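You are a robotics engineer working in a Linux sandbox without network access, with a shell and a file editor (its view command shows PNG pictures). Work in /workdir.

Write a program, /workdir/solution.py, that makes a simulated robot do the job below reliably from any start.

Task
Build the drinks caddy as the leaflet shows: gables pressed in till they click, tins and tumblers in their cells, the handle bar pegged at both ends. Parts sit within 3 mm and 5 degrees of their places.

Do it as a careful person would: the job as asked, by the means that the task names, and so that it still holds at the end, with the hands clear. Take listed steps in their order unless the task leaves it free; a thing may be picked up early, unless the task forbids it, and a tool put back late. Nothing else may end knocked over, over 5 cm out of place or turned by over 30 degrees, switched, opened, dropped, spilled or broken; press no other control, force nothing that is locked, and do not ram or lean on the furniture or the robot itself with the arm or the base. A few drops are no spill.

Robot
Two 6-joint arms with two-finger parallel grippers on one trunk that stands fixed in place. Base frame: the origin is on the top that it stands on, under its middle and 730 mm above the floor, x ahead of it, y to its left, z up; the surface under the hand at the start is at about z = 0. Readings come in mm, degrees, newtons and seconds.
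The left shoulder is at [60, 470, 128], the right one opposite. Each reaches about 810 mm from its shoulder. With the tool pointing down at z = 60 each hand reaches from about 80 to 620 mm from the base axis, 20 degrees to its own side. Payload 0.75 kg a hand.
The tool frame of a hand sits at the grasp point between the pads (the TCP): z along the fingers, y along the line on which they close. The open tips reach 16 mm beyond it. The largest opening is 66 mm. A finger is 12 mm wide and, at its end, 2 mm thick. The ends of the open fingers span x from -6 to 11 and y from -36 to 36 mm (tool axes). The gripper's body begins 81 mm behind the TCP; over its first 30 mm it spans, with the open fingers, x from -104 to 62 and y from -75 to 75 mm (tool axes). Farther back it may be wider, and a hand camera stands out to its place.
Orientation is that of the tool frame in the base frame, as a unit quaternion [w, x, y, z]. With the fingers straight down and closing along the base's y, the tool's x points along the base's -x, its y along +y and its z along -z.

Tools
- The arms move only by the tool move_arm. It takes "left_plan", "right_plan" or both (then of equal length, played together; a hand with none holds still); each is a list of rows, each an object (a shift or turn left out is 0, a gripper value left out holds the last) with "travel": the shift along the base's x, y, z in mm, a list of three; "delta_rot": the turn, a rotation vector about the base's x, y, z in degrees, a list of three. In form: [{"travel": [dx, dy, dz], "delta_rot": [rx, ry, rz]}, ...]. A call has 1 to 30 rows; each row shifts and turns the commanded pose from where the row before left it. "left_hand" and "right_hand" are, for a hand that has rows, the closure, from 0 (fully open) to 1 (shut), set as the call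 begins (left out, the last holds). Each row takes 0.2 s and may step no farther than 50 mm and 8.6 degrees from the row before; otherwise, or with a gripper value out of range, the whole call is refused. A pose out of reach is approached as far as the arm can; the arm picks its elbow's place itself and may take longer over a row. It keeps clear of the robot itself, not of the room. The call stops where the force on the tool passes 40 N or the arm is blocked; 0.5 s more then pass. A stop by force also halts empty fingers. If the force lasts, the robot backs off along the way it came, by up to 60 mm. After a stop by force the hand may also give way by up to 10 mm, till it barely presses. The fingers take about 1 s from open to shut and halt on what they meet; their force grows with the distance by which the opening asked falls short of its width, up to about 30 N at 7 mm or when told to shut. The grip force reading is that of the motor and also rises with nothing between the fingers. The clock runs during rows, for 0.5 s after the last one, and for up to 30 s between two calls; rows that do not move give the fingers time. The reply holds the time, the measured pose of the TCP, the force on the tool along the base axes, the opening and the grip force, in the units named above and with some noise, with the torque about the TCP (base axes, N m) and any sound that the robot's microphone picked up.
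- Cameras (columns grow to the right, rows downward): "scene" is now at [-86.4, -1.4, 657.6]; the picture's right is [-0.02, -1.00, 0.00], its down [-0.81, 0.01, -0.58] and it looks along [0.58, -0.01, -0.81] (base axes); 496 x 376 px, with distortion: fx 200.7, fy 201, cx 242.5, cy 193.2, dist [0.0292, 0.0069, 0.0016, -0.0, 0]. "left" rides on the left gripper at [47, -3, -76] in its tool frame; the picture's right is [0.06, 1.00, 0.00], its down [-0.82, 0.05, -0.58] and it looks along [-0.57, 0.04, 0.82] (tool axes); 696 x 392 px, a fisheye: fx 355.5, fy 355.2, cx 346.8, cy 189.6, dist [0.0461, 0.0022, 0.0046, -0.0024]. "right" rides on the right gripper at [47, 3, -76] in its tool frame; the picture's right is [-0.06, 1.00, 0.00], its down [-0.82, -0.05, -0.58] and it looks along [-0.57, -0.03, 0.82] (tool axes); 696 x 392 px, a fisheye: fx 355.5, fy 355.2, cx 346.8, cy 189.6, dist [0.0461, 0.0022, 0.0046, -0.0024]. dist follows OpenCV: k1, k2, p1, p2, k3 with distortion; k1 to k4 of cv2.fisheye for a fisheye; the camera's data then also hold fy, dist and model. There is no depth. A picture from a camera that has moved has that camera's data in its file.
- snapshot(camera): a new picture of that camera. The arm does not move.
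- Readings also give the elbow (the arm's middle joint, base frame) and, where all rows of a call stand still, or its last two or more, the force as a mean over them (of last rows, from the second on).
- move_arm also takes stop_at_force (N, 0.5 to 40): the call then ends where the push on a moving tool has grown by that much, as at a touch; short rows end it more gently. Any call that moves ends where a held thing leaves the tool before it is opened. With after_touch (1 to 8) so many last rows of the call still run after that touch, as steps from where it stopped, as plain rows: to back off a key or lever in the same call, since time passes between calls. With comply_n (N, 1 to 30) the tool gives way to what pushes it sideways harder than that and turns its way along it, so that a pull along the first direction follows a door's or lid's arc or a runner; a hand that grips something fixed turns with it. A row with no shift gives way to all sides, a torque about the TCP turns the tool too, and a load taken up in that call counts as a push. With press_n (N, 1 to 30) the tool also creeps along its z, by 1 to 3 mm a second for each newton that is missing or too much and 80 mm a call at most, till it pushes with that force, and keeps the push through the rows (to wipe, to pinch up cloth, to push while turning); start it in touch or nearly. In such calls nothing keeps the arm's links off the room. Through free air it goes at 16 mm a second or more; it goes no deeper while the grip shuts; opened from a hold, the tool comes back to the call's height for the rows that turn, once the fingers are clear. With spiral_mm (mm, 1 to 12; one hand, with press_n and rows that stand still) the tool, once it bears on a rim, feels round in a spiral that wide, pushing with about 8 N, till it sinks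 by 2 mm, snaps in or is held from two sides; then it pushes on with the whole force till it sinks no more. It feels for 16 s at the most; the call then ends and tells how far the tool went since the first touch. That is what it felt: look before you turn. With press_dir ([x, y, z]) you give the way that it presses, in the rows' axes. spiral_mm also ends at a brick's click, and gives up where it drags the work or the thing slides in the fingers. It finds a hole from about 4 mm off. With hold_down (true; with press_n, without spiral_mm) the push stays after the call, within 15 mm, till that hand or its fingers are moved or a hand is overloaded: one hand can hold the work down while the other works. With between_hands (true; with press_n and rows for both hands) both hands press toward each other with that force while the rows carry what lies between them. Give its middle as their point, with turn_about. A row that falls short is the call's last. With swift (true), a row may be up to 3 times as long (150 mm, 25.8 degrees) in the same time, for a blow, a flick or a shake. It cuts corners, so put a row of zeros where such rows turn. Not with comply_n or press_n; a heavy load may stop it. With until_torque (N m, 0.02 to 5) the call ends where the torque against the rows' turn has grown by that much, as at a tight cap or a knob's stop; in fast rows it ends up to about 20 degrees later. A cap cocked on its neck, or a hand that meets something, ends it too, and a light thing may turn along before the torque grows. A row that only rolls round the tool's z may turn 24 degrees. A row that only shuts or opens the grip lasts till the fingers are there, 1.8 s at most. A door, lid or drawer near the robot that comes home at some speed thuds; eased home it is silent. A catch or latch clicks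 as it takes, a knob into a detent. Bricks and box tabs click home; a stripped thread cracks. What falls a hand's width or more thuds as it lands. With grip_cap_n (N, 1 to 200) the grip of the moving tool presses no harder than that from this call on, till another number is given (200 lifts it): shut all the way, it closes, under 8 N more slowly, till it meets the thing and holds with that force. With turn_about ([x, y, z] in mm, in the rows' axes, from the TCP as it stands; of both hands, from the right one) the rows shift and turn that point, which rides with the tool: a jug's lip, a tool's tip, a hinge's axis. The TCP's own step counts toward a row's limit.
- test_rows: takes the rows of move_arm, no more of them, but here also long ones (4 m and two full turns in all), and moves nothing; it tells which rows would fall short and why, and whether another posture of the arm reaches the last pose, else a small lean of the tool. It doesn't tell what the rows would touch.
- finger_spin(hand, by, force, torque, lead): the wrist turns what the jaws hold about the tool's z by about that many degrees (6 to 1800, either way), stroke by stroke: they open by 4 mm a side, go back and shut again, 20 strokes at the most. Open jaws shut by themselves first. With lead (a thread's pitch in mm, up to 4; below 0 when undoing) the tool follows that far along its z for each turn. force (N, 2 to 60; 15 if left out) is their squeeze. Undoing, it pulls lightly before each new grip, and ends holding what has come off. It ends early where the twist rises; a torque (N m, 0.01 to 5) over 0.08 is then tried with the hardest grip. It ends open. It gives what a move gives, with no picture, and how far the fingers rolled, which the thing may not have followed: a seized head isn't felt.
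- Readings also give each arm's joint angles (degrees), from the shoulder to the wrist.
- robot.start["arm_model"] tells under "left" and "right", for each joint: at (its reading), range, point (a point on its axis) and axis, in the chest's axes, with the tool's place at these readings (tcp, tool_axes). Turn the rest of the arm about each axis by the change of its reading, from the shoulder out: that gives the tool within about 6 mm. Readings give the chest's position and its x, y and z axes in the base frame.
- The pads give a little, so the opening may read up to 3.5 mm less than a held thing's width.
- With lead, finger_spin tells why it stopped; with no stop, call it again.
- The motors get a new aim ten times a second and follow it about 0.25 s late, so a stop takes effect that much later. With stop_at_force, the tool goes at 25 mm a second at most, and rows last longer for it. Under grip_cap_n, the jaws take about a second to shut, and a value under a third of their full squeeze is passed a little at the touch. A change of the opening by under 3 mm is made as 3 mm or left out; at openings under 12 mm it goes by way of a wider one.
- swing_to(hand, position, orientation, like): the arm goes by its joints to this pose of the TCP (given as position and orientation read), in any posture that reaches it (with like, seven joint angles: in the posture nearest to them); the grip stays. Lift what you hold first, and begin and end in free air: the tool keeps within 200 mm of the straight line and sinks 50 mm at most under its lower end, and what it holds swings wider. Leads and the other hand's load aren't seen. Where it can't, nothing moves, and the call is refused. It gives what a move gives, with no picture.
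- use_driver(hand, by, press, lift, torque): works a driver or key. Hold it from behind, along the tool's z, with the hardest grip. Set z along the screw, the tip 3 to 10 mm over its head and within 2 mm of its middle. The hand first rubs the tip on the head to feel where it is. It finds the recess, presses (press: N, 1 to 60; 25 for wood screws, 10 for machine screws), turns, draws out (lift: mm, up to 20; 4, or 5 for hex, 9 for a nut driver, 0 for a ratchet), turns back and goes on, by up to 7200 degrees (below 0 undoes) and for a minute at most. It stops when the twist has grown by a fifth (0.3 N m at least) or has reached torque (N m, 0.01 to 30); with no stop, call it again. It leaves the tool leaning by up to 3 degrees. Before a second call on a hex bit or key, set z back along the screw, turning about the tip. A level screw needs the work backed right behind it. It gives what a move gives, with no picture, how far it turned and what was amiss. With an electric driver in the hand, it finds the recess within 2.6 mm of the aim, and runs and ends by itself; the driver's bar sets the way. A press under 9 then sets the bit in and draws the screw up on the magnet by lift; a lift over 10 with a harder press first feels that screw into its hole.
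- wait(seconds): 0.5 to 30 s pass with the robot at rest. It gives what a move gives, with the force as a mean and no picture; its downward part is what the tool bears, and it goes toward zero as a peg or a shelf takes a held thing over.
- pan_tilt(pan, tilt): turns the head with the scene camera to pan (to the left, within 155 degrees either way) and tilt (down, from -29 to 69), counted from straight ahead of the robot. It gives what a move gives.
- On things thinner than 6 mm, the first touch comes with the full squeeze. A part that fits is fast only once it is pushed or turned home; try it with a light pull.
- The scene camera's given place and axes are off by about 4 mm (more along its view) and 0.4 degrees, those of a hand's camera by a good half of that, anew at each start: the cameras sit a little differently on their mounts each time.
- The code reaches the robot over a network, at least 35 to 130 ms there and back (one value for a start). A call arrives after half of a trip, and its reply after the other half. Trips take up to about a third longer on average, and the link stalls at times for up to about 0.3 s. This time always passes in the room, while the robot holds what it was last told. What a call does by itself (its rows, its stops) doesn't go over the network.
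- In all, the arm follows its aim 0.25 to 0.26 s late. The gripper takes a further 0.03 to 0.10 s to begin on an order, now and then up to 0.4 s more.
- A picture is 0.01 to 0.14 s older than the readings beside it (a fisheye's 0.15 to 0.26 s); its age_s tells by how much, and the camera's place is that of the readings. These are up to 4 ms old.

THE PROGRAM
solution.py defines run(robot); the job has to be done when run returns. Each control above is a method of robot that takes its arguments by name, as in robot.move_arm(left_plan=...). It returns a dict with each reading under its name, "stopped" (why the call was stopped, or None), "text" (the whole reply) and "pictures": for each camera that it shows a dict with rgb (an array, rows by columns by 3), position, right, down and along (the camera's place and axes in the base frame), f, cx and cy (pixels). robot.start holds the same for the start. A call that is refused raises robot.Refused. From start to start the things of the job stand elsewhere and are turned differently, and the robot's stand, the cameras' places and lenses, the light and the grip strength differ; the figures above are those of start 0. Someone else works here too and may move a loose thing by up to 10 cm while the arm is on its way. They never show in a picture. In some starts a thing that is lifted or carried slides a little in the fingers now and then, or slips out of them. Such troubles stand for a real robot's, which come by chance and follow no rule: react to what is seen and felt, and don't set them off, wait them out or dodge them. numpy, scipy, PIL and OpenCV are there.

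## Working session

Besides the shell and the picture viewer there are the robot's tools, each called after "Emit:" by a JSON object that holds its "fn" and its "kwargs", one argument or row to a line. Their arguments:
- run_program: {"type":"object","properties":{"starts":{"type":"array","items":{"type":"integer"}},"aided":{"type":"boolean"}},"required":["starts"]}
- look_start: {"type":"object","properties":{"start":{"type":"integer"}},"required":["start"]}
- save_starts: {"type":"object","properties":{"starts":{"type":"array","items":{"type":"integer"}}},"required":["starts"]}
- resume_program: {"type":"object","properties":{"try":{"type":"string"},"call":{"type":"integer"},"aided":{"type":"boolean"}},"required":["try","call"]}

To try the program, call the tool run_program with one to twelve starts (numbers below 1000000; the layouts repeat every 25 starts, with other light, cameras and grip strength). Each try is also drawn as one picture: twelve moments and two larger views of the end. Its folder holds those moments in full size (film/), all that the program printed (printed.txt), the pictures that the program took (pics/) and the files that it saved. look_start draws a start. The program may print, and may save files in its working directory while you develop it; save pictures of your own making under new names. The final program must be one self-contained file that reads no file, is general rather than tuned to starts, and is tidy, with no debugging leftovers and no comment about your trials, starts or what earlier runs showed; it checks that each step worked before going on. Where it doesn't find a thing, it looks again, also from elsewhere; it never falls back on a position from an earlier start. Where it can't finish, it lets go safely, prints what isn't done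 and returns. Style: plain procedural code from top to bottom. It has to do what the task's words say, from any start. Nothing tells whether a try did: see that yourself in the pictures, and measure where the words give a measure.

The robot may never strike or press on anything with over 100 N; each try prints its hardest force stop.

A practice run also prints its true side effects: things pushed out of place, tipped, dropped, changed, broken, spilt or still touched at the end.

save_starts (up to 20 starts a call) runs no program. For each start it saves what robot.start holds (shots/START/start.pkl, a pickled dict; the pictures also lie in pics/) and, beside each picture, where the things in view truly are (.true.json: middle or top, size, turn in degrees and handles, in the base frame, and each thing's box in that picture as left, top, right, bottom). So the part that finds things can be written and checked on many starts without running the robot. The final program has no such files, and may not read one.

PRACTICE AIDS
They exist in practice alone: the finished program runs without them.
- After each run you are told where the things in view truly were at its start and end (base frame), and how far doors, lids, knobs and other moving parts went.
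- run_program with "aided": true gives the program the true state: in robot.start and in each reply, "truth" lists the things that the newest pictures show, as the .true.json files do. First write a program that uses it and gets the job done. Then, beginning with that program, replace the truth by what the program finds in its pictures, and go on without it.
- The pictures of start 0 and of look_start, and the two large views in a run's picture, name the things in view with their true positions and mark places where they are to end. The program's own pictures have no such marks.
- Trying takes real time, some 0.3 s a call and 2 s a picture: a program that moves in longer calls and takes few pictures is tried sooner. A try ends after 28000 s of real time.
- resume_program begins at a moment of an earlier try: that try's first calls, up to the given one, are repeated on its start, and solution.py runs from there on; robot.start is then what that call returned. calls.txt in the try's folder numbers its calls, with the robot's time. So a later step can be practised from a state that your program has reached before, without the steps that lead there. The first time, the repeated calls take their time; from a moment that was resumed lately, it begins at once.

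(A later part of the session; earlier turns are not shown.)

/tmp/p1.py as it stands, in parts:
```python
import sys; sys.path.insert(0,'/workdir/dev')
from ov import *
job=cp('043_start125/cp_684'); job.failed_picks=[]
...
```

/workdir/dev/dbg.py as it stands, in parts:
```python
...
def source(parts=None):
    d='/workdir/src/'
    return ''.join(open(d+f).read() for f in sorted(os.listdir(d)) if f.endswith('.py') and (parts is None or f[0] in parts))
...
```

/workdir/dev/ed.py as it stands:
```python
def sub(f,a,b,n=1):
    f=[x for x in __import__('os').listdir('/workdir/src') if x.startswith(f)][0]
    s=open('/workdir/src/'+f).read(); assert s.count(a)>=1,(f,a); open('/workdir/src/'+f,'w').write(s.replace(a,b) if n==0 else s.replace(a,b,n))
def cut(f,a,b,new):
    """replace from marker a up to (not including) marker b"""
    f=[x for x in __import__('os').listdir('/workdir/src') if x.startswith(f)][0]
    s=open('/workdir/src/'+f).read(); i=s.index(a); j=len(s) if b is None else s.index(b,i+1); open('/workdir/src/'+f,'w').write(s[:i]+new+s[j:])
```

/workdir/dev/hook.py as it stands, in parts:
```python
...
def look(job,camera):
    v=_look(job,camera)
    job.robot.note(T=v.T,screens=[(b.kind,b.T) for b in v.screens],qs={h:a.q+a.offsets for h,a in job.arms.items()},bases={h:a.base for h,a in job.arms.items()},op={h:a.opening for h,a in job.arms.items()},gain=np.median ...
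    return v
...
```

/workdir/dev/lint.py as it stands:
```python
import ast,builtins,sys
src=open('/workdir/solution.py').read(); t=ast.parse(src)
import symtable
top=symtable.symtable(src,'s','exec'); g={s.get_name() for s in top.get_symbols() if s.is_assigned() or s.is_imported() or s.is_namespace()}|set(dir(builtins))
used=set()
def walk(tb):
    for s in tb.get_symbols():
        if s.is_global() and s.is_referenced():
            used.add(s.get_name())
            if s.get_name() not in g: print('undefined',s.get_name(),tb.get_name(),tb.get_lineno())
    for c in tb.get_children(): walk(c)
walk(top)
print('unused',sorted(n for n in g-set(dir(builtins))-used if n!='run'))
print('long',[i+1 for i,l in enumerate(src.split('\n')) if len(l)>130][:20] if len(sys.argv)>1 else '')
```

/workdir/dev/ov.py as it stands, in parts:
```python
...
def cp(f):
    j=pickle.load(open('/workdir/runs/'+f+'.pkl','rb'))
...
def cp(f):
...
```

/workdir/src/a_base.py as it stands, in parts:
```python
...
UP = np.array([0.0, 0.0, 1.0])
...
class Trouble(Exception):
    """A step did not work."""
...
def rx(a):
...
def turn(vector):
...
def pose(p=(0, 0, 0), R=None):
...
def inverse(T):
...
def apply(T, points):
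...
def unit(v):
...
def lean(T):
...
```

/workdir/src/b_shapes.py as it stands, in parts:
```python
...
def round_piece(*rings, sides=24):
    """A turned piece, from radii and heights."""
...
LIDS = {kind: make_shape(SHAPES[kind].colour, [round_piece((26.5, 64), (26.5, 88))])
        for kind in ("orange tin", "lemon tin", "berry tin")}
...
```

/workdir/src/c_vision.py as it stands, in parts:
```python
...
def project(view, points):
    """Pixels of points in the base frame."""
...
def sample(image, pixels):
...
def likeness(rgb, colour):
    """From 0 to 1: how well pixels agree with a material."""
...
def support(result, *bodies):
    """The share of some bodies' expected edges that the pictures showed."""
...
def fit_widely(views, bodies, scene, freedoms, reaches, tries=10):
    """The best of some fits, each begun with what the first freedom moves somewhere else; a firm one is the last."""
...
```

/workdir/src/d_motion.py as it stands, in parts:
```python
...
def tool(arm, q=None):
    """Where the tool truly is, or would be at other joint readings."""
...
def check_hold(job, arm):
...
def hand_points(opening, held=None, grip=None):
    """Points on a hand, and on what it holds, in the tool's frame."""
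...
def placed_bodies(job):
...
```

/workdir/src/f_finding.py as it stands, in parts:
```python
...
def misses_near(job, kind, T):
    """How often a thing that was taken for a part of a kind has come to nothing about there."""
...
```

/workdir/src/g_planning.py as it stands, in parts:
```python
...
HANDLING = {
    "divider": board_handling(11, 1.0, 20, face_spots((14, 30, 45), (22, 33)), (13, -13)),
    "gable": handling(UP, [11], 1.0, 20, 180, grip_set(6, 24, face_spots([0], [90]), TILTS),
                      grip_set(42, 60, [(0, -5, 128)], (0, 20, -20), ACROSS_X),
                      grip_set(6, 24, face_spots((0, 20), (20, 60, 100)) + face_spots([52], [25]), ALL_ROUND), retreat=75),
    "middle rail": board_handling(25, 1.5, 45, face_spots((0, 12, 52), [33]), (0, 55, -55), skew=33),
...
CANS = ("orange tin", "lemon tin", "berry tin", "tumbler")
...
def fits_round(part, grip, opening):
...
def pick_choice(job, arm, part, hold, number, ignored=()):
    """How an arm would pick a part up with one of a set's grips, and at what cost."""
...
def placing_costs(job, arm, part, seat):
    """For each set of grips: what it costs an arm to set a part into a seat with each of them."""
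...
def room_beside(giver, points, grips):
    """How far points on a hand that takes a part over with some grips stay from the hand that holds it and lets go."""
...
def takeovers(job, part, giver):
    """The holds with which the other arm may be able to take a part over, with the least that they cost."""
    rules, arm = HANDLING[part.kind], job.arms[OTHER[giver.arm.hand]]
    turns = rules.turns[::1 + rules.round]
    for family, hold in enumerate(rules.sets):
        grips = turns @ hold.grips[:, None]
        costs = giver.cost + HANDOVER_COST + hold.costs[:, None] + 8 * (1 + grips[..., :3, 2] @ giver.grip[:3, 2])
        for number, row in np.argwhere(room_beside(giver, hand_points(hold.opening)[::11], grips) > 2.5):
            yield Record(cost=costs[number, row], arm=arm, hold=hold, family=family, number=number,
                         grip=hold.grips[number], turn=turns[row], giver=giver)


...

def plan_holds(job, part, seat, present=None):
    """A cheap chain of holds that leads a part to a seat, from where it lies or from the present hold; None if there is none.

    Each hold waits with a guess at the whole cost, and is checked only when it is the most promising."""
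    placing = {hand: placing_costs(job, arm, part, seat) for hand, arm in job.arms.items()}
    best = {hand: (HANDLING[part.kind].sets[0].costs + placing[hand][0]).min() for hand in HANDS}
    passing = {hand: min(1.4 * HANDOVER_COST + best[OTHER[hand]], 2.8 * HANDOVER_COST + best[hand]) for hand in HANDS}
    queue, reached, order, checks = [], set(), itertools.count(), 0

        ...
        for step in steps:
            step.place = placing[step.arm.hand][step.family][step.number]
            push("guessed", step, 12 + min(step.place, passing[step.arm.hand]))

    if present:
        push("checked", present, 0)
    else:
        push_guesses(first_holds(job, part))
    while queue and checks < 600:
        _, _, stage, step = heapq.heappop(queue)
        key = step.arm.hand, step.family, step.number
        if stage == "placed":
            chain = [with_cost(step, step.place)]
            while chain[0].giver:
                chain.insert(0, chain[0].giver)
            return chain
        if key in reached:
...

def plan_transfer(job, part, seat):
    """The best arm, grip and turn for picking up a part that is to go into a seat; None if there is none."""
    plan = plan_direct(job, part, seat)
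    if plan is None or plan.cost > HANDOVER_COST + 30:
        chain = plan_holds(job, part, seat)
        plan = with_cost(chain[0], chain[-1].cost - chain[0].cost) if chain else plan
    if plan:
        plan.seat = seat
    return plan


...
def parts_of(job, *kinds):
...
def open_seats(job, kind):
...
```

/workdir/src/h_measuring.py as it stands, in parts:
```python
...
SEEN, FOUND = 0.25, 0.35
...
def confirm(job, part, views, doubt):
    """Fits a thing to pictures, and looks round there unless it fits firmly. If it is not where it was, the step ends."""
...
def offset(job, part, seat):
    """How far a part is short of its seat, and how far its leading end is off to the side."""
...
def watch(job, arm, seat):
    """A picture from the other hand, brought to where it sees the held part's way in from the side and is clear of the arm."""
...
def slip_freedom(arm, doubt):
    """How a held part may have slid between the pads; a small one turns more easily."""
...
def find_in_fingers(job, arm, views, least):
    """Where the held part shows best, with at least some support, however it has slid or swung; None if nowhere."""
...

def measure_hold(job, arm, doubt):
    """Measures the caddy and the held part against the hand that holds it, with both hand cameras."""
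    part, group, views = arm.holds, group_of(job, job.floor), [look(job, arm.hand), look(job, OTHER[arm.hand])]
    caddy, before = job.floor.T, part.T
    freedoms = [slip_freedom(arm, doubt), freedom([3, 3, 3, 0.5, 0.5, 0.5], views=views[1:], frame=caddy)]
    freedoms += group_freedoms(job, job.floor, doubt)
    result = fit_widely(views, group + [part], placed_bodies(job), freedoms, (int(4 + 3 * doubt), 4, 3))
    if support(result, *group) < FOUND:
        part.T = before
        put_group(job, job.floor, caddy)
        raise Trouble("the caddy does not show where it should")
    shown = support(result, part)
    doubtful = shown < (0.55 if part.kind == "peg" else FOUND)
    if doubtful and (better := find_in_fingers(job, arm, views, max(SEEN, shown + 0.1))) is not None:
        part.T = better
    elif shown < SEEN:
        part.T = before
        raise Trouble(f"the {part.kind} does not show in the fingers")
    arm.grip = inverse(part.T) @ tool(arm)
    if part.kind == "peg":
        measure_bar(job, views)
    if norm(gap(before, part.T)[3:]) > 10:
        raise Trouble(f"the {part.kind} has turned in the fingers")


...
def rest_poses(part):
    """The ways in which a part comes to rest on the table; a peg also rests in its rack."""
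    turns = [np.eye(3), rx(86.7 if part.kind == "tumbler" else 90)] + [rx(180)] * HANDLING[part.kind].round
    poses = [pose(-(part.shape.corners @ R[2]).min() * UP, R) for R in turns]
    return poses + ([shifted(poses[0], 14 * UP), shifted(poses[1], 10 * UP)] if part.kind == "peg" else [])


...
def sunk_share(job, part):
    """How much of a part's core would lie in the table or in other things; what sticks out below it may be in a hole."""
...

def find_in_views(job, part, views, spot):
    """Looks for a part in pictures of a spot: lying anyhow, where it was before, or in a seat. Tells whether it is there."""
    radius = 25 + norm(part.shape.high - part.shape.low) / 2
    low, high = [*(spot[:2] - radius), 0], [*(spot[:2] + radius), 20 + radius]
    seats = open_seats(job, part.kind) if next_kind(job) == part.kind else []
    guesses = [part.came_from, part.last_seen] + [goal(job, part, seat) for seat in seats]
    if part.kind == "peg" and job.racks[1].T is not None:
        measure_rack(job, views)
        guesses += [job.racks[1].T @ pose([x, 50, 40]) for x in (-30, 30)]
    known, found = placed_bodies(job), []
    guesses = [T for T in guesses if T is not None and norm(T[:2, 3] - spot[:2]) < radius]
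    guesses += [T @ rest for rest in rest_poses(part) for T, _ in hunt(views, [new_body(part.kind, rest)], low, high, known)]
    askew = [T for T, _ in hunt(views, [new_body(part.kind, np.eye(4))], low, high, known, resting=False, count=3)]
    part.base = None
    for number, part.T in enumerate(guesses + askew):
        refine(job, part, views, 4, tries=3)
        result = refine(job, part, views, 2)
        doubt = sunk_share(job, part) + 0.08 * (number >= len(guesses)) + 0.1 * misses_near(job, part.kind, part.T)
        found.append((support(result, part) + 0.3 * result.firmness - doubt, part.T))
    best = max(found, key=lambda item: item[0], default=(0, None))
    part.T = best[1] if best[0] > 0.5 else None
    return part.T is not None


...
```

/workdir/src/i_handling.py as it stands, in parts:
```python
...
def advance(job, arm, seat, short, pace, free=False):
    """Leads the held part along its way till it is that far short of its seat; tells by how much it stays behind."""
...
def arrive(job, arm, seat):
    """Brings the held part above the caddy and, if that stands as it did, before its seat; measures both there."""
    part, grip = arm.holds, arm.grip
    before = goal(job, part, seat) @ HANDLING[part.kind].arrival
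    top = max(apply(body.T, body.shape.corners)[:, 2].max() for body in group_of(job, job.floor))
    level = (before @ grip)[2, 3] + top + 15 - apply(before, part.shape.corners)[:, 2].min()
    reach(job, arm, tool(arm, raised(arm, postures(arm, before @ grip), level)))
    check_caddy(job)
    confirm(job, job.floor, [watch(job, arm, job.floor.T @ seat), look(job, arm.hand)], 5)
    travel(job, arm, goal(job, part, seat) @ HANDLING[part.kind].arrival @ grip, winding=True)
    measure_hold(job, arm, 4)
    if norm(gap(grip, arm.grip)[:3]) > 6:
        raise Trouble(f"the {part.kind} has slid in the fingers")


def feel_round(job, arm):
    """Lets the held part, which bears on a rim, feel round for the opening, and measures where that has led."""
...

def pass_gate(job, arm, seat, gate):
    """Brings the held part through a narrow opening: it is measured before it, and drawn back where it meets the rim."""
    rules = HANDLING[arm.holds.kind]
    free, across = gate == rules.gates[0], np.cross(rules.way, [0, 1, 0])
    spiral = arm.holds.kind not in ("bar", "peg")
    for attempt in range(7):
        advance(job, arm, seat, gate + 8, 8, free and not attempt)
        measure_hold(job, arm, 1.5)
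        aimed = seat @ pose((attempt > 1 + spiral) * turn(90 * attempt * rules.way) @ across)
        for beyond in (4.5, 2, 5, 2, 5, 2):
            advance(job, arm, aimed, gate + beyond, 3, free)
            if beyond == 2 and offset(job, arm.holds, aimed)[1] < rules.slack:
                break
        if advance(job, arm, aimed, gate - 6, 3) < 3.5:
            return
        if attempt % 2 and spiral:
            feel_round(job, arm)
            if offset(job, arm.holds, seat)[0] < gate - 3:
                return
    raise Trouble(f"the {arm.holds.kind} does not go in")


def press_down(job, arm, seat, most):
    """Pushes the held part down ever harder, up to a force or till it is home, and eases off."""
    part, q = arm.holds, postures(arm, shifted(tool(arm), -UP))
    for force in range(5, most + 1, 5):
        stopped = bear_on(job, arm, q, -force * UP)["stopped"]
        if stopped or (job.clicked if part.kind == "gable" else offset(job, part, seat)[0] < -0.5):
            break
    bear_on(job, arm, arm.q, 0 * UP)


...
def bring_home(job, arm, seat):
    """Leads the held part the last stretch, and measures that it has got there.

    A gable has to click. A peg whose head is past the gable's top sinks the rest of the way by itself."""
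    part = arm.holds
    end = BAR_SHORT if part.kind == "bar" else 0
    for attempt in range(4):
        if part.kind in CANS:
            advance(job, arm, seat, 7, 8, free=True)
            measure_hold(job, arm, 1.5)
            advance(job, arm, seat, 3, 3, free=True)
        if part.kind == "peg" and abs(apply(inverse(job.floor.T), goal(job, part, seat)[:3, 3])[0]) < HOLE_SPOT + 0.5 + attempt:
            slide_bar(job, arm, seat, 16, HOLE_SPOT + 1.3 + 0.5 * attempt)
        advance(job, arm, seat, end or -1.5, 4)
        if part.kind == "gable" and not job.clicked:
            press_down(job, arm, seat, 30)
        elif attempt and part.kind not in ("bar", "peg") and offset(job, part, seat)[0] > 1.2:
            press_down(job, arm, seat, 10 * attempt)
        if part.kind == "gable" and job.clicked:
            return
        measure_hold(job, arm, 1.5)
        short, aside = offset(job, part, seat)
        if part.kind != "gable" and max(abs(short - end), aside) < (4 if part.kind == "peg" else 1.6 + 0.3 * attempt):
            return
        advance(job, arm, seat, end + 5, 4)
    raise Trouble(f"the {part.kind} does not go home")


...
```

```bash
cd /workdir && cat > /tmp/e2.py <<'EOF'
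import sys; sys.path.insert(0,'/workdir/dev')
from ed import *
sub('h_','def measure_hold(job, arm, doubt):','''def check_hold(job, arm, view):
    """Makes sure, with a picture from the hand that holds it, that a part has not swung far round."""
    part, before = arm.holds, arm.holds.T
    shown = support(fit_widely([view], [part], placed_bodies(job), [slip_freedom(arm, 4)], (16, 4, 3), 2), part)
    part.T = before
    if shown < SEEN and (T := find_in_fingers(job, arm, [view], 0.55)) is not None:
        part.T, arm.grip = T, inverse(T) @ tool(arm)
        raise Trouble(f"the {part.kind} has slid in the fingers")


def measure_hold(job, arm, doubt):''')
sub('i_','''    confirm(job, job.floor, [watch(job, arm, job.floor.T @ seat), look(job, arm.hand)], 5)
''','''    views = [watch(job, arm, job.floor.T @ seat), look(job, arm.hand)]
    confirm(job, job.floor, views, 5)
    check_hold(job, arm, views[1])
''')
# 4
sub('h_','''    """The ways in which a part comes to rest on the table; a peg also rests in its rack."""
    turns = [np.eye(3), rx(86.7 if part.kind == "tumbler" else 90)] + [rx(180)] * HANDLING[part.kind].round
''','''    """The ways in which a part comes to rest on the table; a peg also rests in its rack."""
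    turns = [np.eye(3), rx(86.7 if part.kind == "tumbler" else 90)] + [rx(180)] * (part.kind == "peg")
''')
sub('h_','def find_in_views(job, part, views, spot):','''def lid_first(tin, views):
    """The pose of a tin, turned end for end if the pictures show its paint on what was taken for its bare foot."""
    paint = 0
    for view, (z, side) in itertools.product(views, ((88, 1), (0, -1))):
        face = apply(tin.T, round_piece((15, z)))
        facing = side * unit(view.T[:3, 3] - face.mean(0)) @ tin.T[:3, 2]
        paint += max(0, facing) * side * (likeness(sample(view.rgb, project(view, face)), tin.shape.colour).mean() - 0.5)
    return tin.T @ pose(92 * UP, rx(180)) if paint < 0 else tin.T


def find_in_views(job, part, views, spot):''')
sub('h_','''        doubt = sunk_share(job, part) + 0.08 * (number >= len(guesses)) + 0.1 * misses_near(job, part.kind, part.T)
''','''        if part.kind in LIDS and lean(part.T) > 45:
            part.T = lid_first(part, views)
        doubt = sunk_share(job, part) + 0.08 * (number >= len(guesses)) + 0.1 * misses_near(job, part.kind, part.T)
        doubt += (part.kind in CANS) * lean(part.T) / 1200
''')
# 5
cut('i_','def pass_gate','def press_down','''def try_gate(job, arm, seat, gate):
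    """Leads the held part on into a narrow opening; tells whether it got in. A bar that does not pushes the caddy along."""
    if arm.holds.kind != "bar":
        return advance(job, arm, seat, gate - 6, 3) < 3.5
    advance(job, arm, seat, gate - 9, 3)
    measure_hold(job, arm, 5)
    return offset(job, arm.holds, seat)[0] < gate - 4


def pass_gate(job, arm, seat, gate):
    """Brings the held part through a narrow opening: it is measured before it, and drawn back where it meets the rim."""
    rules = HANDLING[arm.holds.kind]
    free, across = gate == rules.gates[0], np.cross(rules.way, [0, 1, 0])
    spiral = arm.holds.kind not in ("bar", "peg")
    for attempt in range(7):
        advance(job, arm, seat, gate + 8, 8, free and not attempt)
        measure_hold(job, arm, 1.5)
        aimed = seat @ pose((attempt > 1 + spiral) * turn(90 * attempt * rules.way) @ across)
        for beyond in (4.5, 2, 5, 2, 5, 2):
            advance(job, arm, aimed, gate + beyond, 3, free)
            if beyond == 2 and offset(job, arm.holds, aimed)[1] < rules.slack:
                break
        if try_gate(job, arm, aimed, gate):
            return
        if attempt % 2 and spiral:
            feel_round(job, arm)
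            if offset(job, arm.holds, seat)[0] < gate - 3:
                return
    raise Trouble(f"the {arm.holds.kind} does not go in")


''')
sub('i_','''        if part.kind != "gable" and max(abs(short - end), aside) < (4 if part.kind == "peg" else 1.6 + 0.3 * attempt):
            return
''','''        off = abs(short - end) if part.kind == "bar" else max(abs(short), aside)
        if part.kind != "gable" and off < {"peg": 4, "bar": 2.5}.get(part.kind, 1.6 + 0.3 * attempt):
            return
''')
EOF
python /tmp/e2.py; python dev/lint.py; cat /tmp/p1.py; ./tl 043_start125 "SWEEP" 3 60 | grep -v "at \|held\|fit" | cut -c1-140; grep checkpoint runs/043_start125/log.txt | tail -8 | tr '\n' ' '
```

```text
unused ['FINGER', 'FINGERTIP', 'RIM_SECTION', 'angle']
long 
import sys; sys.path.insert(0,'/workdir/dev')
from ov import *
job=cp('043_start125/cp_684'); job.failed_picks=[]
peg=[p for p in parts_of(job,'peg') if not p.done][0]
z=np.array([-0.63,0.77,-0.01]); z/=norm(z); x=unit(np.cross([0,0,1],z)); 
peg.T=pose([289,-294,17],np.stack([x,np.cross(z,x),z],1))
print(apply(inverse(job.racks[1].T),peg.T[:3,3]))
for arm in job.arms.values():
  for fam,hold in enumerate(HANDLING['peg'].sets):
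    c=[pick_choice(job,arm,peg,hold,n).cost for n in range(len(hold.grips))]
    print(arm.hand,fam,[(n,round(x)) for n,x in enumerate(c) if x<np.inf])
import time; t=time.time(); print(plan_holds(job,peg,open_seats(job,'peg')[0]) is None,time.time()-t)
[671 1269] ==== peg
[671 1269] plan None 3.6s
[671 1269] SWEEP right 19 [-70 22 32] [90 22 32]
[684 1306] patch [264 -338 1] peg (([289., -294., 17]), ([-0.63, 0.77, -0.01]))
[684 1306] plan None 4.5s
[688 1328] patch [289 -294 17] peg (([287., -295., 17]), ([-0.63, 0.78, 0.02]))
[688 1328] ==== peg
[688 1328] move_caddy [254 40 57] [254 40 57]
[688 1328] plan None 4.8s
[692 1353] patch [287 -295 17] peg (([288., -295., 17]), ([-0.63, 0.78, 0.01]))
[692 1353] ==== peg
[692 1353] move_caddy [254 40 57] [254 40 57]
[692 1353] plan None 3.6s
[696 1374] patch [288 -295 17] peg (([288., -295., 17]), ([-0.63, 0.78, 0.03]))
[696 1374] ==== peg
[696 1374] move_caddy [254 40 57] [254 40 57]
[696 1374] plan None 3.9s
[700 1394] patch [288 -295 17] peg (([288., -295., 17]), ([-0.63, 0.78, 0 ]))
[700 1394] ==== peg
[700 1394] move_caddy [254 40 57] [254 40 57]
[700 1394] plan (right, 131) 4.7s
[704 1417] grasp peg right 52 [288.7 -294.3 16.9] lean 91 tool [0.02 0 -1 ]
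[709 1424] got [-0.6 0.8 0 -0 -0 0 ] 50.8
[710 1426] handover from right to set 0 30 cost 100 meeting -1 [356 -89 148]
[718 1444] grasp peg left 16 [354.6 -90.7 145.3] lean 11 tool [-0.12 -0.84 -0.54]
[723 1451] got [-0.2 0 -0.5 0 -0.1 0 ] 14.0
[733 1466] bar -0.0 -> 0.7
[737 1469] bar 0.7 -> 0.8
[586 1106] checkpoint 586 [632 1187] checkpoint 632 [671 1269] checkpoint 671 [684 1306] checkpoint 684 [688 1328] checkpoint 688 [692 1353] checkpoint 692 [696 1374] checkpoint 696 [767 1506] checkpoint 767 
```

```bash
cd /workdir && cat > /tmp/p2.py <<'EOF'
import sys; sys.path.insert(0,'/workdir/dev')
from ov import *
import ov
for c in (684,688,692,696):
  job=cp('043_start125/cp_%d'%c); job.failed_picks=[]
  peg=[p for p in parts_of(job,'peg') if not p.done][0]
  peg.T=peg.last_seen
  print(c,apply(inverse(job.racks[1].T),peg.T[:3,3]),job.racks[1].T[:3,3])
  for arm in job.arms.values():
    for fam,hold in enumerate(HANDLING['peg'].sets):
      cs=[pick_choice(job,arm,peg,hold,n).cost for n in range(len(hold.grips))]
      l=[(n,round(x)) for n,x in enumerate(cs) if x<np.inf]
      if l: print(' ',arm.hand,fam,l)
  cnt=[0,0]; a,b=ov.check_takeover,ov.pick_choice
  def A(*x): cnt[0]+=1; return a(*x)
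  def B(*x): cnt[1]+=1; return b(*x)
  ov.check_takeover,ov.pick_choice=A,B
  t=time.time(); ch=plan_holds(job,peg,open_seats(job,'peg')[0]); print(ch and [(s.arm.hand,s.family,s.number,round(s.cost)) for s in ch],cnt,round(time.time()-t,1))
  ov.check_takeover,ov.pick_choice=a,b
EOF
python /tmp/p2.py
```

```text
684 [80.3  45.49 16.5 ] [ 245.65 -212.54   -0.15]
  right 1 [(0, 28), (2, 34), (4, 34), (6, 42), (8, 43), (10, 24), (12, 30), (14, 38), (16, 45), (18, 46), (20, 50), (22, 42), (24, 77), (26, 48), (28, 97), (30, 58), (32, 73), (34, 44), (36, 83), (38, 37)]
  right 2 [(1, 109), (2, 97), (3, 92), (7, 118), (8, 113), (9, 92)]
None [551, 49] 5.0
688 [80.32 43.73 16.57] [ 246.21 -213.01   -0.39]
  right 1 [(0, 37), (2, 55), (4, 34), (6, 74), (8, 33), (10, 24), (12, 29), (14, 29), (16, 38), (18, 34), (20, 34), (22, 31), (24, 46), (26, 32), (28, 56), (30, 61), (32, 87), (34, 43), (36, 114), (38, 40)]
  right 2 [(1, 119), (2, 103), (3, 98), (7, 122), (8, 124), (9, 99)]
None [551, 49] 4.7
692 [80.23 45.62 16.05] [ 245.18 -213.01    0.47]
  right 1 [(0, 26), (2, 31), (4, 36), (6, 39), (8, 49), (10, 27), (12, 28), (14, 44), (16, 41), (18, 42), (20, 49), (22, 42), (24, 76), (26, 52), (28, 102), (30, 48), (32, 67), (34, 39), (36, 79), (38, 35)]
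  right 2 [(1, 126), (2, 105), (3, 107), (7, 132), (8, 130), (9, 107)]
None [551, 49] 5.2
696 [80.31 43.83 16.74] [ 246.45 -213.22   -0.1 ]
  right 1 [(0, 33), (2, 48), (4, 31), (6, 60), (8, 31), (10, 19), (12, 25), (14, 25), (16, 32), (18, 37), (20, 38), (22, 34), (24, 44), (26, 32), (28, 56), (30, 42), (32, 73), (34, 34), (36, 101), (38, 33)]
  right 2 [(1, 117), (2, 106), (3, 95), (7, 118), (8, 122), (9, 97)]
None [551, 49] 5.2
```

```bash
cd /workdir && cat > /tmp/p3.py <<'EOF'
import sys; sys.path.insert(0,'/workdir/dev')
from ov import *
import ov,collections
job=cp('043_start125/cp_684'); job.failed_picks=[]
peg=[p for p in parts_of(job,'peg') if not p.done][0]
peg.T=peg.last_seen
a=ov.check_takeover; C=collections.Counter()
def A(job,part,taker):
    grip, points = taker.turn @ taker.grip, hand_points(taker.hold.opening)
    points = np.vstack([points, points - 20 * UP, points - 40 * UP, hand_points(taker.hold.width)])
    f=fits_round(part, grip, taker.hold.opening); room=room_beside(taker.giver, points, grip)
    r=a(job,part,taker)
    C[(taker.giver.arm.hand,taker.giver.family,'->',taker.family,'nofit' if not f else 'noroom' if room<=2.5 else 'nomeet' if r.cost==np.inf else 'ok')]+=1
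    return r
ov.check_takeover=A
ch=plan_holds(job,peg,open_seats(job,'peg')[0]); print(C)
for h,arm in job.arms.items(): print(h,placing_costs(job,arm,peg,open_seats(job,'peg')[0])[0].round())
import inspect as I
src=source(); i=src.index('def plan_holds'); j=src.index('def plan_transfer'); exec(src[i:j].replace('600','6000'),vars(ov)); C.clear()
t=time.time(); ch=ov.plan_holds(job,peg,open_seats(job,'peg')[0]); print(C,time.time()-t,[(s.arm.hand,s.family,s.number,round(s.cost)) for s in ch])
EOF
python /tmp/p3.py
```

```text
Counter({('right', 1, '->', 0, 'noroom'): 550, ('right', 1, '->', 0, 'ok'): 1})
left [41. 41. 43. 31. 19. 42. 17. 16. 27. 60. 84. 38. 27. 14. 29. 11. 25. 13. 13. 11. 16. 40. 69. 58. 66. 73. 73. 43. 60. 47. 28. 68. 83.]
right [ inf  inf  inf  inf  inf  51.  41. 113.  92.  inf  inf  inf  inf  inf  inf  inf  41.  36.  28.  42.  85. 100.  inf  inf  inf  inf  inf 151. 148.  inf 132.  inf  inf]
Counter({('right', 1, '->', 0, 'noroom'): 653, ('right', 1, '->', 0, 'ok'): 1}) 6.334394693374634 [('right', 1, 12, 30), ('left', 0, np.int64(30), 134)]
```

```bash
cd /workdir && cat > /tmp/e3.py <<'EOF'
import sys; sys.path.insert(0,'/workdir/dev')
from ed import *
sub('g_','''        for number, row in np.argwhere(room_beside(giver, hand_points(hold.opening)[::11], grips) > 2.5):
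''','''        shut = hand_points(hold.width)
        points = np.vstack([hand_points(hold.opening)[::11], shut[shut[:, 2] > 5]])
        for number, row in np.argwhere(room_beside(giver, points, grips) > 2.5):
''')
sub('g_','checks < 600','checks < 1500')
EOF
python /tmp/e3.py; sed -i "s/replace('600','6000')/replace('1500','6000')/" /tmp/p3.py; python /tmp/p3.py; python /tmp/p2.py | grep -v "right [12] "
```

```text
Counter({('right', 1, '->', 0, 'noroom'): 36, ('right', 1, '->', 0, 'ok'): 1})
left [41. 41. 43. 31. 19. 42. 17. 16. 27. 60. 84. 38. 27. 14. 29. 11. 25. 13. 13. 11. 16. 40. 69. 58. 66. 73. 73. 43. 60. 47. 28. 68. 83.]
right [ inf  inf  inf  inf  inf  51.  41. 113.  92.  inf  inf  inf  inf  inf  inf  inf  41.  36.  28.  42.  85. 100.  inf  inf  inf  inf  inf 151. 148.  inf 132.  inf  inf]
Counter({('right', 1, '->', 0, 'noroom'): 36, ('right', 1, '->', 0, 'ok'): 1}) 5.753766059875488 [('right', 1, 12, 30), ('left', 0, np.int64(30), 134)]
684 [80.3  45.49 16.5 ] [ 245.65 -212.54   -0.15]
[('right', 1, 12, 30), ('left', 0, np.int64(30), 134)] [37, 49] 4.6
688 [80.32 43.73 16.57] [ 246.21 -213.01   -0.39]
[('right', 1, 12, 29), ('left', 0, np.int64(30), 134)] [46, 49] 5.1
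692 [80.23 45.62 16.05] [ 245.18 -213.01    0.47]
[('right', 1, 12, 28), ('left', 0, np.int64(30), 132)] [31, 49] 4.5
696 [80.31 43.83 16.74] [ 246.45 -213.22   -0.1 ]
[('right', 1, 12, 25), ('left', 0, np.int64(30), 129)] [36, 49] 5.4
```

```bash
cd /workdir && python dev/lint.py && python dev/build.py dev/x6.py && cat dev/x6.py && cat dev/build.py && python -c "import ast;ast.parse(open('solution.py').read())"
```

```text
unused ['FINGER', 'FINGERTIP', 'RIM_SECTION', 'angle']
long 
MOST_TROUBLES=5
def run(robot):
  try:
    job=start_job(robot); build(job); P('BUILT'); print('BUILT')
  except Exception as e: P(traceback.format_exc()); print('FAILED',repr(e)[:100]); job=DBG.job
  leave(job)
  P('cpu',time.process_time())
import sys; sys.path.insert(0,'/workdir/dev')
from dbg import source
s=source()
if len(sys.argv)>1:
    s="import os\nos.environ['OMP_NUM_THREADS']=os.environ['OPENBLAS_NUM_THREADS']='1'\n"+s+'\n\n'+open('/workdir/dev/hook.py').read()+'\n'.join(open(f).read() for f in sys.argv[1:] if f!='-')
open('/workdir/solution.py','w').write(s); compile(s,'s','exec')
```

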